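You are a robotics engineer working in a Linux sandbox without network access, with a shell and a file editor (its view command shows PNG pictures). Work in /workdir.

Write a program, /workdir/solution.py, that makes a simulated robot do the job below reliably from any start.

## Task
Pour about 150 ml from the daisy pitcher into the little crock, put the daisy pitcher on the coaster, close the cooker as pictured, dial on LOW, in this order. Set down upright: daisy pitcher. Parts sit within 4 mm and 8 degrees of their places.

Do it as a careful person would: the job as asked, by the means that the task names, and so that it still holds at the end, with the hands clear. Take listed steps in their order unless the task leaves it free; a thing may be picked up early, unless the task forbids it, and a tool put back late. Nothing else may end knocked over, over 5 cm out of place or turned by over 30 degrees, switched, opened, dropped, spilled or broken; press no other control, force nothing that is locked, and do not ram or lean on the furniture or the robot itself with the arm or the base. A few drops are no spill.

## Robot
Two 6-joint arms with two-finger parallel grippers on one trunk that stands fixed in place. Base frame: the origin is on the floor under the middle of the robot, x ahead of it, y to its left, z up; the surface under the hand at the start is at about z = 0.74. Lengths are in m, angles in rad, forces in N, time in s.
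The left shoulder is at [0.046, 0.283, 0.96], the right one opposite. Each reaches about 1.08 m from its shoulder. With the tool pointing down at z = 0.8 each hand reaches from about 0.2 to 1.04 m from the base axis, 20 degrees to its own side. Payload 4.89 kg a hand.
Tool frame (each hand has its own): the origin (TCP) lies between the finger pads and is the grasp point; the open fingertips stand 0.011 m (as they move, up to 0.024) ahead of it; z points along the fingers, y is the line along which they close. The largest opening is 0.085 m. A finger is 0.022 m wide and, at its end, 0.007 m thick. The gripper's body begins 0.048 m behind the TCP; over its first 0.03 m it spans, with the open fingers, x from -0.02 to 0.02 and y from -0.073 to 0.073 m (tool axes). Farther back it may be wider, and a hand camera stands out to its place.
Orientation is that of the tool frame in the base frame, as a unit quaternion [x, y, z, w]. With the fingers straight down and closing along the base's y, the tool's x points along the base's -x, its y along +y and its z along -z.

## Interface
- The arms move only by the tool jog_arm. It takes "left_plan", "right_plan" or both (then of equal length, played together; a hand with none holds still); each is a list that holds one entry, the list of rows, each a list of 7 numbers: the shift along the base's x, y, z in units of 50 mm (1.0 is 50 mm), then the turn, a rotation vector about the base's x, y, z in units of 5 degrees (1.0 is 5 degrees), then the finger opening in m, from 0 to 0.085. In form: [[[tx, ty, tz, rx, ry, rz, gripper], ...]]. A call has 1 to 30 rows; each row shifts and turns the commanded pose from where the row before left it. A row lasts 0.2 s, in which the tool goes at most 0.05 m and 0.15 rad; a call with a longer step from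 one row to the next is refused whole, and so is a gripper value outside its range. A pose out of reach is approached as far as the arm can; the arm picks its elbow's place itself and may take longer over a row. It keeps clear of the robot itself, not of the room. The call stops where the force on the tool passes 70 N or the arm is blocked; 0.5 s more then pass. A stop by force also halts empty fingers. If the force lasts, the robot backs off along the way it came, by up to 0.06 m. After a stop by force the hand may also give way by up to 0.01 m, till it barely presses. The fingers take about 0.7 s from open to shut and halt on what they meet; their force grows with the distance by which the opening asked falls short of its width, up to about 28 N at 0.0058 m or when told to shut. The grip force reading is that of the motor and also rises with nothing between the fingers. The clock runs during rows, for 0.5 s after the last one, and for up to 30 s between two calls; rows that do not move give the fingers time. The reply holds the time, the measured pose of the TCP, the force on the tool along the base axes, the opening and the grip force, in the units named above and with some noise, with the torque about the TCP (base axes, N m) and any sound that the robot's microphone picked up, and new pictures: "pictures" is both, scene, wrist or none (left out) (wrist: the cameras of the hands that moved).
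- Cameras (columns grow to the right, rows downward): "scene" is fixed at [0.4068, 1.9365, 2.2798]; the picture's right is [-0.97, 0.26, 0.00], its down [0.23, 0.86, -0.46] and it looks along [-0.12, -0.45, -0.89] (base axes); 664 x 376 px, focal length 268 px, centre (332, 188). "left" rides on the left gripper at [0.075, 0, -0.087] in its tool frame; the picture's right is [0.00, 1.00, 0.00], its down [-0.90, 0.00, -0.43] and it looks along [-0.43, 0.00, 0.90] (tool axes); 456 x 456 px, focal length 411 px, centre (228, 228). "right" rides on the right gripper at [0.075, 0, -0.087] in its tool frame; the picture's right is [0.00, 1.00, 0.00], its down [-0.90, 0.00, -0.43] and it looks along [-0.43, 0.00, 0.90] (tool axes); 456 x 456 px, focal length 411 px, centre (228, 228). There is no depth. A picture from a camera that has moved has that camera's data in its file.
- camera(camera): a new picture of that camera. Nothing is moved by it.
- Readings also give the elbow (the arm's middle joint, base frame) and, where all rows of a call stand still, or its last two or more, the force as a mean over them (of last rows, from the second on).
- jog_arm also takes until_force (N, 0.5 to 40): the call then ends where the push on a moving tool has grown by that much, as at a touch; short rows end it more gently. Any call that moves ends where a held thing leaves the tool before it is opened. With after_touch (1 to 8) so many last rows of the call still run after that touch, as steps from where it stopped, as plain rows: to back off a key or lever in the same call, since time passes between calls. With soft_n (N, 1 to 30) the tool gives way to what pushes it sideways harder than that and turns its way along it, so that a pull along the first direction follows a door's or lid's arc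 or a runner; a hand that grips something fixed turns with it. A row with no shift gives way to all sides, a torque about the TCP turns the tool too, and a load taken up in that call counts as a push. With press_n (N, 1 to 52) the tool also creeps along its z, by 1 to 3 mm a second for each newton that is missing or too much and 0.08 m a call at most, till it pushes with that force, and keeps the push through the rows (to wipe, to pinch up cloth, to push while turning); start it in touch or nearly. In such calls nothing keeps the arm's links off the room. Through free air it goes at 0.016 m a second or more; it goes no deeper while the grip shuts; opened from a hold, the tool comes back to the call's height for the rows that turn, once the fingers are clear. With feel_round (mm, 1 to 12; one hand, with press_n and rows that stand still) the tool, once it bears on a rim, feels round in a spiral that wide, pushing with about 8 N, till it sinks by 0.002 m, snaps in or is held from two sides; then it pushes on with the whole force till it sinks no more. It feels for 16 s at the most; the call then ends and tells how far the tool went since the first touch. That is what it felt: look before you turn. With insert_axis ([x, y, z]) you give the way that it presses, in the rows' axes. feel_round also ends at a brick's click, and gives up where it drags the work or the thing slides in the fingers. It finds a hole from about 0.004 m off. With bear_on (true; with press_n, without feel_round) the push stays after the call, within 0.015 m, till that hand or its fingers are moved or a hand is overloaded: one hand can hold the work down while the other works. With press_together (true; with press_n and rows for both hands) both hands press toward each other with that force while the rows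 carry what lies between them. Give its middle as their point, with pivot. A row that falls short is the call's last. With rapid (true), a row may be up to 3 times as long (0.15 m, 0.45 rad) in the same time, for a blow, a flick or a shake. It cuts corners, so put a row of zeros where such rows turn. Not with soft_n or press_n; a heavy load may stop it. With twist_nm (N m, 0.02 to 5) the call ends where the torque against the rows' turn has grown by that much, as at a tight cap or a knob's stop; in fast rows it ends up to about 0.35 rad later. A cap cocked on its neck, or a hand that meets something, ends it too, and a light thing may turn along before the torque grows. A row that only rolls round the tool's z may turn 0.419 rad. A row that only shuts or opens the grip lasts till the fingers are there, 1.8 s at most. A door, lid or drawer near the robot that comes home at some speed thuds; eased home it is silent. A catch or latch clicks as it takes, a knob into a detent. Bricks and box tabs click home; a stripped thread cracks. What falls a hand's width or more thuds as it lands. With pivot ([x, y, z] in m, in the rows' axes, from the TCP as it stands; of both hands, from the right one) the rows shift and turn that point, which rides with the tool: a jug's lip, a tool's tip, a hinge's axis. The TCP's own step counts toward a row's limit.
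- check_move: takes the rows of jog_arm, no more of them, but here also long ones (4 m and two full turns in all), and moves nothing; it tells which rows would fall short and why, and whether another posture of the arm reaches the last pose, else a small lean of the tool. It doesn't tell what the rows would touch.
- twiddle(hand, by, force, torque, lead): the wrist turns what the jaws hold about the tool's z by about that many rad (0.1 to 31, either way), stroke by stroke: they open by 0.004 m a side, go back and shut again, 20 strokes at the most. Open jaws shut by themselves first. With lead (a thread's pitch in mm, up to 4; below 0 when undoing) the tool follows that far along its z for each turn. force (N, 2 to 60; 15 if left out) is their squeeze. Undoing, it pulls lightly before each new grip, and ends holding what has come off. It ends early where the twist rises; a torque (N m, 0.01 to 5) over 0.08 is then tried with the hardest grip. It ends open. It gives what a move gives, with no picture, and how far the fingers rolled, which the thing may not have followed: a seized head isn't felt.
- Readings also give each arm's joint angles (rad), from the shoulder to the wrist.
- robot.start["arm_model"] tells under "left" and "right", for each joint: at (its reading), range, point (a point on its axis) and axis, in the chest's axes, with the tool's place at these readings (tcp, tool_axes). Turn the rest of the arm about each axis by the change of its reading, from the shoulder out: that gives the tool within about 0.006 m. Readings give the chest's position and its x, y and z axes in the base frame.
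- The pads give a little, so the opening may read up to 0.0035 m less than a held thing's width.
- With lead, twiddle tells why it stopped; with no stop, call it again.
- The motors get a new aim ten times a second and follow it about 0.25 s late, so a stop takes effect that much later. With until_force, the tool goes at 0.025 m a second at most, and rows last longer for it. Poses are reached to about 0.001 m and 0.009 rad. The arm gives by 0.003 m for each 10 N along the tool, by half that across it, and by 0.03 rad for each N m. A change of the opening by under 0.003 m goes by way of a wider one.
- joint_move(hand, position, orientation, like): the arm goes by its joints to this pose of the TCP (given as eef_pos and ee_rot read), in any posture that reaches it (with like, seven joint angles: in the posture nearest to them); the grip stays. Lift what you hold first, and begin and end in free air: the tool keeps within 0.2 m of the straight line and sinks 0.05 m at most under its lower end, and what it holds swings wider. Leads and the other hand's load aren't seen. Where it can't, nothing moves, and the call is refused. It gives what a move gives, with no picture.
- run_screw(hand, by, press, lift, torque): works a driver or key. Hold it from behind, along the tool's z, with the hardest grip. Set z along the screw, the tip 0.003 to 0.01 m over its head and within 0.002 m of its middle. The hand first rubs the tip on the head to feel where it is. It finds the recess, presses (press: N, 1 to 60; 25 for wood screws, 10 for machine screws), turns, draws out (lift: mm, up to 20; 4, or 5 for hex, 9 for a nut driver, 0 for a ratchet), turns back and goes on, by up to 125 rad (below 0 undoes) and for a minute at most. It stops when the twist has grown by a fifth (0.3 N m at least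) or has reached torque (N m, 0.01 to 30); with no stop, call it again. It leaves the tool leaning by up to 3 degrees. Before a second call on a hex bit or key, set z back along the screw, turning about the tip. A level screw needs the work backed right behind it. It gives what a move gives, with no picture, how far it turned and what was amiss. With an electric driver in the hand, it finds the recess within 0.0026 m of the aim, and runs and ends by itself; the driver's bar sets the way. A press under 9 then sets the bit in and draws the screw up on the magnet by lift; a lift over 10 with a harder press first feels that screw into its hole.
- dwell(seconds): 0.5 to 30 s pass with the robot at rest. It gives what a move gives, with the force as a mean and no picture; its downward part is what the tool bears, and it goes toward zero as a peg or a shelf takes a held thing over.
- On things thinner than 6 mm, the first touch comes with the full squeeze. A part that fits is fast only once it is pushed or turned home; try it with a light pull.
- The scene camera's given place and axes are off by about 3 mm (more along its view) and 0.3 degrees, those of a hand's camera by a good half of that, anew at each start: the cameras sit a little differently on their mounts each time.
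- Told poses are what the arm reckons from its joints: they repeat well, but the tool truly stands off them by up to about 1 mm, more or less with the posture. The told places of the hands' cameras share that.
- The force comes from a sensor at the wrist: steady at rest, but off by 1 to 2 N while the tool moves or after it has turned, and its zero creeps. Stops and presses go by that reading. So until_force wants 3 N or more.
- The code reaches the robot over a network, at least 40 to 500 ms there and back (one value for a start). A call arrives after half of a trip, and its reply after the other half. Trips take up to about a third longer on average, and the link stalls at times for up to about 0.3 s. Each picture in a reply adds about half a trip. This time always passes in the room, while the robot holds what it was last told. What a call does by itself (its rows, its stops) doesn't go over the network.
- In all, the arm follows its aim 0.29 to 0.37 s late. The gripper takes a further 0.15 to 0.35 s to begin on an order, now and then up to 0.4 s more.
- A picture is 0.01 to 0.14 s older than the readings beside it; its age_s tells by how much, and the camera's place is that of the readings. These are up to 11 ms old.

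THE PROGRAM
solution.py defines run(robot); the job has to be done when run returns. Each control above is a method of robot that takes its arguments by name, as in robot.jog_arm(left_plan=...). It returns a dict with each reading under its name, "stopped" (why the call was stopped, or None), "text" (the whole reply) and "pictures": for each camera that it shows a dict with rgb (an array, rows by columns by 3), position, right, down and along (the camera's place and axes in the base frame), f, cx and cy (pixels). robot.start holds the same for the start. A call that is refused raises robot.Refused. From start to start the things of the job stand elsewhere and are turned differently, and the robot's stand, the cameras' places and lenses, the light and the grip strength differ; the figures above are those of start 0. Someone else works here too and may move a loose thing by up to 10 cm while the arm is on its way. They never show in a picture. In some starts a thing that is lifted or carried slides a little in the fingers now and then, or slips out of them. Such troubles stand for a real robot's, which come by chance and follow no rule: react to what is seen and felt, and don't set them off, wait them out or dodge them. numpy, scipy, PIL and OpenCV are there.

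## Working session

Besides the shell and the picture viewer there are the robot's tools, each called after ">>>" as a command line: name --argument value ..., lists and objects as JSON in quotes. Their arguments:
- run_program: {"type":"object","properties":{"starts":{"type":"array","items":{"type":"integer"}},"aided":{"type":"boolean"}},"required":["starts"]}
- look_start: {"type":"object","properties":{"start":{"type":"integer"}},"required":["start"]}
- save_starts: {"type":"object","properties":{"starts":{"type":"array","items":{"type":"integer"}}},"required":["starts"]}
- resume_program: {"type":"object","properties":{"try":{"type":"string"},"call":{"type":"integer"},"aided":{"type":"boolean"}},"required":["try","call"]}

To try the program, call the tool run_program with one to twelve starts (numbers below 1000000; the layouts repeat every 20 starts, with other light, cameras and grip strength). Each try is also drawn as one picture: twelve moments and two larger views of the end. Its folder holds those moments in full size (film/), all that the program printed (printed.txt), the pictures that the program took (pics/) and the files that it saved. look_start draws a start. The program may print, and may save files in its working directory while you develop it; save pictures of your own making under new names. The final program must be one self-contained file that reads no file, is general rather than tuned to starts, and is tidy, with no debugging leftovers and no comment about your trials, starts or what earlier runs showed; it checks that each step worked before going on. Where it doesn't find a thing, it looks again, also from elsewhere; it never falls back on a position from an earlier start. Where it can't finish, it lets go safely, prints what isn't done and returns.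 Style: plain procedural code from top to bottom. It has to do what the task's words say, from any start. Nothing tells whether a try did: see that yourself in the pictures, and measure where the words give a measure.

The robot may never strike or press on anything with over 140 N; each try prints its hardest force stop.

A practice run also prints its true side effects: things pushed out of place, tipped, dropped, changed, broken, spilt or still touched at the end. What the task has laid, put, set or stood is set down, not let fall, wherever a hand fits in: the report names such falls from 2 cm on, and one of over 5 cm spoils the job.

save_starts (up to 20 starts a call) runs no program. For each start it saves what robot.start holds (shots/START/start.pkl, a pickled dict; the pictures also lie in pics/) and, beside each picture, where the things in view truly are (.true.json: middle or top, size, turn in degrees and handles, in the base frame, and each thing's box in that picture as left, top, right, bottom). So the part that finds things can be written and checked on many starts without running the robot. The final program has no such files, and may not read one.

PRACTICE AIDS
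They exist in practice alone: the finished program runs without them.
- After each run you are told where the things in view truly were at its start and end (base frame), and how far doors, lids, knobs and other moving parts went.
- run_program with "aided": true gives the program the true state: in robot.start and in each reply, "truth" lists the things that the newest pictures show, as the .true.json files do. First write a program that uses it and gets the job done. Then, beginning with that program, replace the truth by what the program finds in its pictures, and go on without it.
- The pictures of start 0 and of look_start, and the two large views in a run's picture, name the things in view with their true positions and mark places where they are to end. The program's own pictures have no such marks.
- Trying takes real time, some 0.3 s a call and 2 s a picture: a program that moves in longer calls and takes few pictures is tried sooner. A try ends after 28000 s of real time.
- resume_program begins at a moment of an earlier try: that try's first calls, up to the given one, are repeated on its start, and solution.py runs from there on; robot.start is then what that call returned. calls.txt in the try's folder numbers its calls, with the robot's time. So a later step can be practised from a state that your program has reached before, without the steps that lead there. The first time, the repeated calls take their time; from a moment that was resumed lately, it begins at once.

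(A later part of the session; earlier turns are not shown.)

```bash
cd /workdir && ls -la . parts dev && cat build.sh && wc -l parts/*.py
```

```text
.:
total 128
drwxr-xr-x 11 agent agent  4096 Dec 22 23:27 .
drwxr-xr-x 22 root  root   4096 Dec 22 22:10 ..
drwxr-xr-x  2 agent agent  4096 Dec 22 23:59 __pycache__
-rwxr-xr-x  1 agent agent    94 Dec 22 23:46 build.sh
drwxr-xr-x  2 agent agent  4096 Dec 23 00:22 dev
drwxr-xr-x  2 agent agent  4096 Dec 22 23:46 parts
drwxr-xr-x  2 agent agent  4096 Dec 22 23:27 parts_old
drwxr-xr-x  2 agent agent  4096 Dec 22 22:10 pics
drwxr-xr-x 33 agent agent  4096 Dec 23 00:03 runs
drwxr-xr-x 42 agent agent  4096 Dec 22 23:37 shots
-rw-r--r--  1 agent agent 76429 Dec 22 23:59 solution.py
drwxr-xr-x  3 agent agent  4096 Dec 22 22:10 start0
drwxr-xr-x  2 agent agent  4096 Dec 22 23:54 view

dev:
total 120
drwxr-xr-x  2 agent agent 4096 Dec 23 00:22 .
drwxr-xr-x 11 agent agent 4096 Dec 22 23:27 ..
-rw-r--r--  1 agent agent 2852 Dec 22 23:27 aid.py
-rw-r--r--  1 agent agent 2157 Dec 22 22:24 base0.py
-rw-r--r--  1 agent agent  898 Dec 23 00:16 clipv.py
-rw-r--r--  1 agent agent  811 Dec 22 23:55 cloth.py
-rw-r--r--  1 agent agent 3929 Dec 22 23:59 env.py
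-rw-r--r--  1 agent agent 1069 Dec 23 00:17 ftest.py
-rw-r--r--  1 agent agent  650 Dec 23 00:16 looks.py
-rw-r--r--  1 agent agent 1402 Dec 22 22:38 m1.py
-rw-r--r--  1 agent agent 3833 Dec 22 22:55 m2.py
-rw-r--r--  1 agent agent 2663 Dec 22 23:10 m3.py
-rw-r--r--  1 agent agent  720 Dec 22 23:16 m4.py
-rw-r--r--  1 agent agent 2017 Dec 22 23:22 m5.py
-rw-r--r--  1 agent agent  741 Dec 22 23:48 milk.py
-rw-r--r--  1 agent agent  871 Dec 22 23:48 milk2.py
-rw-r--r--  1 agent agent  607 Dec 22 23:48 milk3.py
-rw-r--r--  1 agent agent 6069 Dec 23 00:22 mock.py
-rw-r--r--  1 agent agent  843 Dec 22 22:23 montage.py
-rw-r--r--  1 agent agent   14 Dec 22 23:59 only_survey.py
-rw-r--r--  1 agent agent  576 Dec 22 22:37 plantest.py
-rw-r--r--  1 agent agent  774 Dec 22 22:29 show.py
-rw-r--r--  1 agent agent  491 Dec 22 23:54 sshow.py
-rw-r--r--  1 agent agent 1489 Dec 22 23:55 stest.py
-rw-r--r--  1 agent agent  167 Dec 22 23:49 sub.py
-rw-r--r--  1 agent agent 4702 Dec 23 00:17 trace.py
-rw-r--r--  1 agent agent 1609 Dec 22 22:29 util.py
-rw-r--r--  1 agent agent 1007 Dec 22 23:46 vtest.py

parts:
total 96
drwxr-xr-x  2 agent agent  4096 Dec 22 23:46 .
drwxr-xr-x 11 agent agent  4096 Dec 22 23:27 ..
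-rw-r--r--  1 agent agent  1974 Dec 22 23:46 00_head.py
-rw-r--r--  1 agent agent  3082 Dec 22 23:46 10_geom.py
-rw-r--r--  1 agent agent  4517 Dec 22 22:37 20_arm.py
-rw-r--r--  1 agent agent 10431 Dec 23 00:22 30_motion.py
-rw-r--r--  1 agent agent  7749 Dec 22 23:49 40_vision.py
-rw-r--r--  1 agent agent  7685 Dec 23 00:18 45_things.py
-rw-r--r--  1 agent agent 11495 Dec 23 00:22 50_find.py
-rw-r--r--  1 agent agent 10702 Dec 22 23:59 60_pour.py
-rw-r--r--  1 agent agent 14359 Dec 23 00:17 70_close.py
-rw-r--r--  1 agent agent  2343 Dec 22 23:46 90_run.py
#!/bin/bash
cd /workdir; cat parts/*.py "$@" > solution.py; python3 -m py_compile solution.py
   52 parts/00_head.py
  105 parts/10_geom.py
   82 parts/20_arm.py
  228 parts/30_motion.py
  159 parts/40_vision.py
  131 parts/45_things.py
  252 parts/50_find.py
  242 parts/60_pour.py
  305 parts/70_close.py
   62 parts/90_run.py
 1618 total
```

```bash
cd /workdir && cat parts/00_head.py parts/10_geom.py parts/20_arm.py parts/30_motion.py
```

```text
"""Fill and close the little slow cooker.

Pours 150 ml from the daisy pitcher into the crock, stands the pitcher on the coaster,
then follows the leaflet: seal, lid, both clips, thermometer, dial on LOW.
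Everything is found with the two hand cameras. Lengths are in m, bearings in degrees.
"""

import itertools

import cv2
import numpy as np
from scipy import ndimage
from scipy.optimize import brentq, least_squares
from scipy.spatial.transform import Rotation

UP = np.array([0.0, 0.0, 1.0])

# The robot.
HANDS = ("left", "right")
OTHER = {"left": "right", "right": "left"}
SIDE = {"left": -1, "right": 1}
UPPER_ARM, FOREARM, WRIST_ACROSS, WRIST_LINK, WRIST_TO_TCP = 0.425, 0.392, 0.134, 0.1, 0.242
JOINT_LOW = np.array([-1.9, -1.2, 0.25, -1.05, 0.35, -2.98])
JOINT_HIGH = np.array([1.9, 1.8, 2.75, 4.2, 2.8, 2.98])
WIDE_OPEN = 0.085
MOUNT = np.eye(4)   # a hand's camera in its tool frame
MOUNT[:3, :3] = Rotation.from_euler("zy", [90, -25.5], degrees=True).as_matrix()
MOUNT[:3, 3] = 0.075, 0.0, -0.087

# The things, as heights above the floor and as sizes.
TABLE = 0.74
CROCK_TOP, FLANGE_RADIUS, COOKER_RADIUS = TABLE + 0.112, 0.0697, 0.075
HINGE_OUT, HINGE_DOWN, CLIP_OPEN, CLIP_WIDTH = 0.083, 0.03, 70.0, 0.024
DIAL = np.array([0.102, 0.0, -0.066])   # the middle of the dial's top, from the crock's
DIAL_LOW = 90.0   # clockwise from OFF
PITCHER_RADIUS, PITCHER_BORE, PITCHER_HEIGHT, PITCHER_DEPTH, SPOUT_OUT = 0.0287, 0.026, 0.12, 0.116, 0.0355
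COASTER_RADIUS, COASTER_TOP = 0.056, TABLE + 0.006
SEAL_INNER, SEAL_OUTER, SEAL_SEATED = 0.0595, 0.069, TABLE + 0.116
LID_RADIUS, KNOB_RADIUS, KNOB_SEATED = 0.07, 0.0138, TABLE + 0.156
HEAD_RADIUS, HEAD_THICKNESS = 0.017, 0.012
PROBE_TIP = np.array([0.111, 0.0, 0.0])

POUR_ML = 150.0

state = {}   # the robot, its newest readings, what its hands hold and how far the job has come
scene = {}   # the poses (4 x 4) in which the things were last seen


class Trouble(Exception):
    """A step could not be done."""


# ---------------------------------------------------------------- geometry

def unit(v):
    v = np.asarray(v, float)
    return v / np.maximum(np.linalg.norm(v, axis=-1, keepdims=True), 1e-12)


def heading(degrees):
    """Level unit vectors at these bearings."""
    a = np.radians(degrees)
    return np.stack([np.cos(a), np.sin(a), np.zeros_like(a)], -1)


def bearing(v):
    return float(np.degrees(np.arctan2(v[1], v[0])))


def wrap(degrees):
    return (degrees + 180.0) % 360.0 - 180.0


def angle_between(a, b):
    return float(np.degrees(np.arccos(np.clip(unit(a) @ unit(b), -1, 1))))


def at_height(point, z):
    return np.array([point[0], point[1], z], float)


def level_gap(a, b):
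    return float(np.hypot(a[0] - b[0], a[1] - b[1]))


def frame(origin, z, x):
    """A 4 x 4 pose with this z axis, and its x axis as near to x as can be."""
    z = unit(z)
    x = unit(x - z * np.dot(x, z))
    pose = np.eye(4)
    pose[:3] = np.column_stack([x, np.cross(z, x), z, origin])
    return pose


def standing(origin, toward=0.0):
    """An upright pose with its x axis at this bearing."""
    return frame(origin, UP, heading(toward))


def facing(pose):
    return bearing(pose[:3, 0])


def backed(tool, distance):
    return shifted(tool, -distance * tool[:3, 2])


def shifted(pose, shift):
    pose = pose.copy()
    pose[:3, 3] += shift
    return pose


def turned(pose, axis, degrees, about):
    """The pose turned round an axis through the point `about`."""
    turn = np.eye(4)
    turn[:3, :3] = Rotation.from_rotvec(unit(axis) * np.radians(degrees)).as_matrix()
    turn[:3, 3] = about - turn[:3, :3] @ about
    return turn @ pose


def apply(pose, points):
    return np.asarray(points, float) @ pose[:3, :3].T + pose[:3, 3]


def difference(a, b):
    """The shift and the rotation vector that lead from pose a to pose b."""
    return b[:3, 3] - a[:3, 3], Rotation.from_matrix(b[:3, :3] @ a[:3, :3].T).as_rotvec()


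def line(a, b, step=0.04, turn=0.12, ease=False):
    """Poses on the straight way from a (left out) to b."""
    shift, spin = difference(a, b)
    rows = max(np.linalg.norm(shift) / step, np.linalg.norm(spin) / turn)
    count = max(1, int(np.ceil(rows * (1.5 if ease else 1.0))))
    part = np.arange(1, count + 1) / count
    if ease:
        part = part * part * (3 - 2 * part)
    poses = np.tile(a, (count, 1, 1))
    poses[:, :3, 3] += part[:, None] * shift
    poses[:, :3, :3] = Rotation.from_rotvec(part[:, None] * spin).as_matrix() @ a[:3, :3]
    return list(poses)


def tool_pose(point, side, lean=0.0, ahead=0.0):
    """The tool pointing down with its camera toward the bearing `side`, its fingers
    swung that way by `lean` degrees, and `point` lying `ahead` of the TCP."""
    s, c = np.sin(np.radians(lean)), np.cos(np.radians(lean))
    z = s * heading(side) - c * UP
    return frame(point - ahead * z, z, c * heading(side) + s * UP)


def fingertip(opening):
    """How far the fingertips stand ahead of the TCP at this opening."""
    return np.sqrt(0.05715 ** 2 - (opening / 2 - 0.005) ** 2) - 0.0328


# ---------------------------------------------------------------- arm model

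def arm_points(hand, joints):
    """Shoulder, elbow, three wrist points and the tool pose for rows of six joint angles."""
    q = np.atleast_2d(joints).T[:, :, None]
    s = SIDE[hand]
    out = heading(np.degrees(s * q[0, :, 0]))
    across = np.cross(UP, out)
    shoulder = state["shoulder"][hand] + 0 * out
    elbow = shoulder + UPPER_ARM * (np.sin(q[1]) * out + np.cos(q[1]) * UP)
    wrist1 = elbow + FOREARM * (np.sin(q[1] + q[2]) * out + np.cos(q[1] + q[2]) * UP)
    wrist2 = wrist1 + s * WRIST_ACROSS * across
    dip = q[1] + q[2] - q[3]
    link = np.cos(dip) * out - np.sin(dip) * UP
    wrist3 = wrist2 + WRIST_LINK * link
    z = -np.sin(q[4]) * np.cross(link, across) + s * np.cos(q[4]) * across
    x = -np.cos(q[5]) * link - s * np.sin(q[5]) * np.cross(z, link)
    tool = np.tile(np.eye(4), (len(z), 1, 1))
    tool[:, :3] = np.stack([x, np.cross(z, x), z, wrist3 + WRIST_TO_TCP * z], -1)
    return shoulder, elbow, wrist1, wrist2, wrist3, tool


def solve_joints(hand, poses):
    """Elbow-up joint angles for tool poses, and how far (rad) each stays from the arm's limits."""
    poses = np.reshape(poses, (-1, 4, 4))
    s = SIDE[hand]
    x, z = poses[:, :3, 0], poses[:, :3, 2]
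    wrist = poses[:, :3, 3] - WRIST_TO_TCP * z - state["shoulder"][hand]
    spread = np.maximum(np.hypot(wrist[:, 0], wrist[:, 1]), WRIST_ACROSS)
    swing = np.arctan2(wrist[:, 1], wrist[:, 0]) - np.arcsin(s * WRIST_ACROSS / spread)
    out = heading(np.degrees(swing))
    across = np.cross(UP, out)
    sideways = np.sum(z * across, 1)
    link = unit(np.cross(z, across))
    dip = np.arctan2(-link[:, 2], np.sum(link * out, 1))
    wrist1 = wrist - WRIST_LINK * link
    far, high = np.sum(wrist1 * out, 1), wrist1[:, 2]
    bend = (far ** 2 + high ** 2 - UPPER_ARM ** 2 - FOREARM ** 2) / (2 * UPPER_ARM * FOREARM)
    elbow = np.arccos(np.clip(bend, -1, 1))
    lift = np.arctan2(far, high) - np.arctan2(FOREARM * np.sin(elbow), UPPER_ARM + FOREARM * np.cos(elbow))
    roll = np.arctan2(-s * np.sum(x * np.cross(z, link), 1), -np.sum(x * link, 1))
    joints = np.column_stack([s * swing, lift, elbow, lift + elbow - dip,
                              np.arccos(np.clip(s * sideways, -1, 1)), roll])
    spare = np.minimum(joints - JOINT_LOW, JOINT_HIGH - joints).min(1)
    return joints, np.where(spread < 0.25, -1.0, spare)


def hand_balls(opening):
    """The gripper and its camera as balls (x, y, z, radius) in the tool frame; the pads come first."""
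    tip, half = fingertip(opening), opening / 2
    knuckle = np.array([0, 0.053 + 0.1 * opening, -0.063 - 0.25 * opening, 0.012])
    joint = np.array([0.006, half + 0.024, tip - 0.05, 0.01])
    finger = np.array([[0.008, half + 0.0035, tip - 0.003, 0.0038], [0.005, half + 0.007, tip - 0.019, 0.007],
                       [0.003, half + 0.01, tip - 0.036, 0.01], [0.011, half + 0.008, tip - 0.05, 0.009],
                       joint, (joint + knuckle) / 2, knuckle])
    mirrors = np.array([[a, b, 1, 1] for a in (1, -1) for b in (1, -1)])
    body = [[0, 0.014, -0.066, 0.021], [0, -0.014, -0.066, 0.021], [0, 0, -0.12, 0.044], [0, 0, -0.175, 0.046],
            [0, 0, -0.242, 0.06], [-0.042, 0, -0.1, 0.025], [0.08, 0, -0.099, 0.026]]
    return np.vstack([(finger[:, None] * mirrors).reshape(-1, 4), body])


def arm_balls(hand, joints, opening, load=()):
    """Centres (rows of joints, balls, 3) and radii of balls that cover a hand, its arm and its load."""
    shoulder, elbow, wrist1, wrist2, _, tool = arm_points(hand, joints)
    local = np.vstack([hand_balls(opening), np.reshape(load, (-1, 4))])
    near = np.einsum("nij,bj->nbi", tool[:, :3, :3], local[:, :3]) + tool[:, None, :3, 3]
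    links = [wrist2] + [wrist1 + t * (elbow - wrist1) for t in np.linspace(0, 1, 6)]
    links += [elbow + wrist2 - wrist1 + t * (shoulder - elbow) for t in np.linspace(0, 1, 5)]
    radii = np.concatenate([local[:, 3], [0.062] * 2, [0.05] * 4, [0.07] * 6])
    return np.concatenate([near, np.stack(links, 1)], 1), radii


def solid_distance(points, solid):
    """Distance from points to a box (pose, three half sizes) or an upright cylinder (pose, two)."""
    pose, half = solid
    local = np.abs((points - pose[:3, 3]) @ pose[:3, :3])
    if len(half) == 2:
        local = np.stack([np.hypot(local[..., 0], local[..., 1]), local[..., 2]], -1)
    over = local - half
    return np.linalg.norm(np.maximum(over, 0), axis=-1) + np.minimum(over.max(-1), 0)


# ---------------------------------------------------------------- keeping clear

# The things' frames have z up. Cooker: middle of the crock's top, x to the dial. Pitcher: middle of
# the rim, x to the spout. Thermometer: middle of the head, x to the tip. Leaflet: middle of its foot,
# x to the reader. Board: top of its block, x along the board. The others: middle of the top.
# Their parts are boxes (three half sizes) and cylinders (radius, half height) round a middle.
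SHAPES = {
    "cooker": [("cooker", (0, 0, -0.056), (COOKER_RADIUS, 0.056)), ("cooker", (0, 0, -0.03), (0.021, 0.091, 0.008)),
               ("panel", (0.1, 0, -0.098), (0.03, 0.04, 0.014)), ("dial", (0.102, 0, -0.075), (0.016, 0.009))],
    "pitcher": [("pitcher", (0, 0, -0.06), (PITCHER_RADIUS, 0.06)), ("handle", (-0.044, 0, -0.053), (0.017, 0.005, 0.036))],
    "coaster": [("coaster", (0, 0, -0.003), (COASTER_RADIUS, 0.003))],
    "seal": [("seal", (0, 0, -0.004), (SEAL_OUTER, 0.004))],
    "lid": [("lid", (0, 0, -0.041), (LID_RADIUS, 0.009)), ("knob", (0, 0, -0.016), (KNOB_RADIUS, 0.016))],
    "thermometer": [("thermometer", (0, 0, 0), (0.006, 0.016, 0.016)), ("thermometer", (0.056, 0, 0), (0.055, 0.002, 0.002))],
    "board": [("block", (0, 0, -0.028), (0.015, 0.015, 0.028)), ("board", (0.14, 0.045, -0.05), (0.178, 0.085, 0.005))],
    "wall": [("wall", (-0.5, 0, 0), (0.5, 0.9, 1.5))],
}

# Balls (x, y, z, radius) that cover a thing while it is carried.
BALLS = {
    "pitcher": np.array([[0, 0, -z, 0.031] for z in (0.02, 0.045, 0.07, 0.095)]
                        + [[-0.05, 0, -z, 0.016] for z in (0.03, 0.06)]
                        + [[*0.022 * heading(a)[:2], -0.111, 0.009] for a in (0.0, 90.0, 180.0, 270.0)]),
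    "seal": np.array([[*0.064 * heading(a)[:2], -0.004, 0.008] for a in np.arange(0.0, 360.0, 20.0)]),
    "lid": np.array([[*0.056 * heading(a)[:2], -0.038, 0.015] for a in np.arange(0.0, 360.0, 30.0)]),
    "thermometer": np.array([[x, 0, 0, 0.004] for x in np.linspace(0.02, PROBE_TIP[0], 8)]),
}


def clip_pose(side, angle):
    """A clip in the cooker's frame: origin on its hinge, z along its arm, x outward."""
    hinge = HINGE_OUT * heading(side) - HINGE_DOWN * UP
    return turned(standing(hinge, side), heading(side + 90), angle, hinge)


def carried(name, in_hand):
    return np.column_stack([apply(in_hand, BALLS[name][:, :3]), BALLS[name][:, 3]])


def load_of(hand):
    return carried(*state["held"][hand]) if hand in state["held"] else ()


def solids():
    """What the arms must keep clear of, as (name, solid) pairs."""
    def part(pose, middle, half):
        return shifted(pose, pose[:3, :3] @ middle), half

    found = [("table", part(np.eye(4), (0.6, 0, TABLE - 0.5), (2, 2, 0.5))),
             ("trunk", part(np.eye(4), (-0.03, 0, 0.7), (0.17, 0.55, 0.1)))]
    for name, pose in scene.items():
        found += [(label, part(pose, middle, half)) for label, middle, half in SHAPES.get(name, [])]
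    if "cooker" in scene:
        for side, angle in state["clips"].items():
            clip = scene["cooker"] @ clip_pose(side, angle)
            found += [("clips", part(clip, (0, 0, 0.023), (0.003, 0.012, 0.023))),
                      ("clips", part(clip, (-0.004, 0, 0.043), (0.02, 0.012, 0.004)))]
    if "leaflet" in scene:
        foot = scene["leaflet"]
        found.append(("leaflet", part(turned(foot, foot[:3, 1], -28, foot[:3, 3]), (-0.075, 0, 0.15), (0.08, 0.22, 0.155))))
    return found


def clearance(hand, joints, opening, load=(), skip=(), other=False):
    """The least distance from the arm and its load to anything else, for each row of joints."""
    centres, radii = arm_balls(hand, joints, opening, load)
    gaps = []
    for name, solid in solids():
        if name not in skip:
            gaps.append((solid_distance(centres, solid) - radii).min(1))
    own = np.linalg.norm(centres[:, :-12, None] - centres[:, None, -10:], axis=-1)
    gaps.append((own - radii[:-12, None] - radii[-10:]).min((1, 2)) + 0.01)
    if other:
        far = OTHER[hand]
        theirs, sizes = arm_balls(far, joints_of(far), width_of(far), load_of(far))
        apart = np.linalg.norm(centres[:, :, None] - theirs[0], axis=-1) - radii[:, None] - sizes
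        gaps.append(apart.min((1, 2)) - 0.015)
    return np.min(gaps, 0)


def strain(hand, poses, opening, load=(), skip=(), other=False, joined=True):
    """How awkward a run of tool poses is: 0 with room to spare, inf if it can't be done."""
    joints, spare = solve_joints(hand, poses)
    if spare.min() < 0 or (joined and np.abs(np.diff(joints, axis=0)).max(initial=0) > 1.3):
        return np.inf
    room = clearance(hand, joints, opening, load, skip, other).min()
    if room < 0.002:
        return np.inf
    return 2 * max(0.0, 1 - spare.min() / 0.3) ** 2 + 5 * max(0.0, 1 - room / 0.025) ** 2


def cheapest(options, extra_cost):
    """The (cost, *choice) option that is cheapest with extra_cost(*choice) added; None if none works."""
    best, least = None, np.inf
    for cost, *choice in sorted(options, key=lambda option: option[0]):
        if cost >= least:
            break
        cost += extra_cost(*choice)
        if cost < least:
            best, least = choice, cost
    return best


# ---------------------------------------------------------------- moving

def pose_of(hand):
    pose = np.eye(4)
    pose[:3, :3] = Rotation.from_quat(state["readings"][hand + "_ee_rot"]).as_matrix()
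    pose[:3, 3] = state["readings"][hand + "_eef_pos"]
    return pose


def joints_of(hand):
    return np.delete(state["readings"][hand + "_joint angles"], 2)


def width_of(hand):
    return state["readings"][hand + "_grip_width"]


def play(hand, poses, rest=0, **options):
    """Lead the tool through the poses, one row each, then rest. Returns why it stopped, or None."""
    rows, last = [], pose_of(hand)
    for pose in poses:
        for part in line(last, pose, 0.048, 0.145):
            shift, spin = difference(last, part)
            rows.append([*(shift / 0.05), *(np.degrees(spin) / 5)])
            last = part
    rows = [[float(v) for v in [*row, state["opening"][hand]]] for row in rows + [[0] * 6] * rest]
    for first in range(0, len(rows), 30):
        reply = state["robot"].jog_arm(**{hand + "_plan": [rows[first:first + 30]]}, **options)
        state["readings"] = reply
        if hand in state["held"] and width_of(hand) < 0.6 * state["held width"]:
            name, in_hand = state["held"].pop(hand)
            state["lost"][name] = pose_of(hand) @ in_hand
            raise Trouble(f"the {name} slipped out of the fingers")
        if reply["stopped"]:
            return reply["stopped"]
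    return None


def go(hand, pose, step=0.035, **options):
    return play(hand, line(pose_of(hand), pose, step, ease="until_force" not in options), **options)


def settle(hand, pose, point=(0, 0, 0), within=0.0006):
    """Nudge the tool until the point that it carries (tool axes) is where `pose` would put it."""
    for _ in range(3):
        miss = apply(pose, point) - apply(pose_of(hand), point)
        if np.abs(miss).max() < within or play(hand, [shifted(pose_of(hand), 0.8 * miss)]):
            return


def set_grip(hand, opening):
    state["opening"][hand] = opening
    play(hand, [], rest=4)
    return width_of(hand)


def joint_line(stations):
    """Rows of joint angles that lead through the stations."""
    rows = [stations[0]]
    for a, b in zip(stations, stations[1:]):
        count = max(2, int(np.ceil(np.abs((b - a) * [2, 2, 1.5, 1, 1, 1]).max() / 0.09)))
        part = np.arange(1, count + 1)[:, None] / count
        rows += list(a + (b - a) * part * part * (3 - 2 * part))
    return np.array(rows)


def free_route(hand, goal):
    """Joint angles along a clear way to the goal pose, or None."""
    start = pose_of(hand)

    def raised(pose, lift):
        inward = unit(at_height(state["shoulder"][hand] - pose[:3, 3], 0))
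        for pull in (0.0, 0.4, 1.0):
            joints, spare = solve_joints(hand, shifted(pose, lift * (UP + pull * inward)))
            if lift and spare[0] > 0:
                return [joints[0]]
        return []

    ends, spare = solve_joints(hand, [start, goal])
    alone, shared = (clearance(hand, ends[1:], width_of(hand), load_of(hand), other=other)[0] for other in (False, True))
    if spare[1] < -0.05 or shared < min(alone, 0.02):
        return None
    tucked = np.array([ends[:, 0].mean(), -0.1, 1.5, 1.4, np.pi / 2, ends[:, 5].mean()])
    lifts = sorted(itertools.product((0.0, 0.08, 0.18), repeat=2), key=sum)
    for wanted, middle, (rise, drop) in itertools.product((0.035, 0.012), ([], [tucked]), lifts):
        route = joint_line([ends[0]] + raised(start, rise) + middle + raised(goal, drop) + [ends[1]])
        room = clearance(hand, route, max(width_of(hand), state["opening"][hand]), load_of(hand), other=True)
        places = arm_points(hand, route)[-1][:, :3, 3]
        allowed = [room[end] - 0.004 + 0.2 * np.linalg.norm(places - places[end], axis=1) for end in (0, -1)]
        if np.all(room >= np.minimum(wanted, np.minimum(*allowed))):
            return route
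    return None


def travel(hand, goal, make_way=True):
    """Take the tool to a pose by a clear way; the other hand makes way if it must."""
    route = free_route(hand, goal)
    if route is None and make_way and OTHER[hand] not in state["held"]:
        park(OTHER[hand])
        route = free_route(hand, goal)
    if route is None:
        raise Trouble(f"there is no clear way for the {hand} hand")
    stopped = play(hand, list(arm_points(hand, route[1:])[-1]))
    if np.linalg.norm(difference(pose_of(hand), goal)[0]) > 0.01:
        raise Trouble(f"the {hand} hand was held up ({stopped})")


def park(hand):
    """Draw a hand up and aside, out of the other one's way."""
    for swing in (15.0, 40.0, 65.0, 85.0):
        place = state["shoulder"][hand] + 0.36 * heading(-SIDE[hand] * swing) + 0.26 * UP
        if "cooker" not in scene or level_gap(place, scene["cooker"][:3, 3]) > 0.45:
            break
    if np.linalg.norm(pose_of(hand)[:3, 3] - place) > 0.02:
        travel(hand, tool_pose(place, 180 - SIDE[hand] * swing), make_way=False)


def reach(hand, goal, opening):
    """Travel with the fingers at this opening, and with the other hand out of the way."""
    park(OTHER[hand])
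    if opening != state["opening"][hand]:
        set_grip(hand, opening)
    travel(hand, goal)
```

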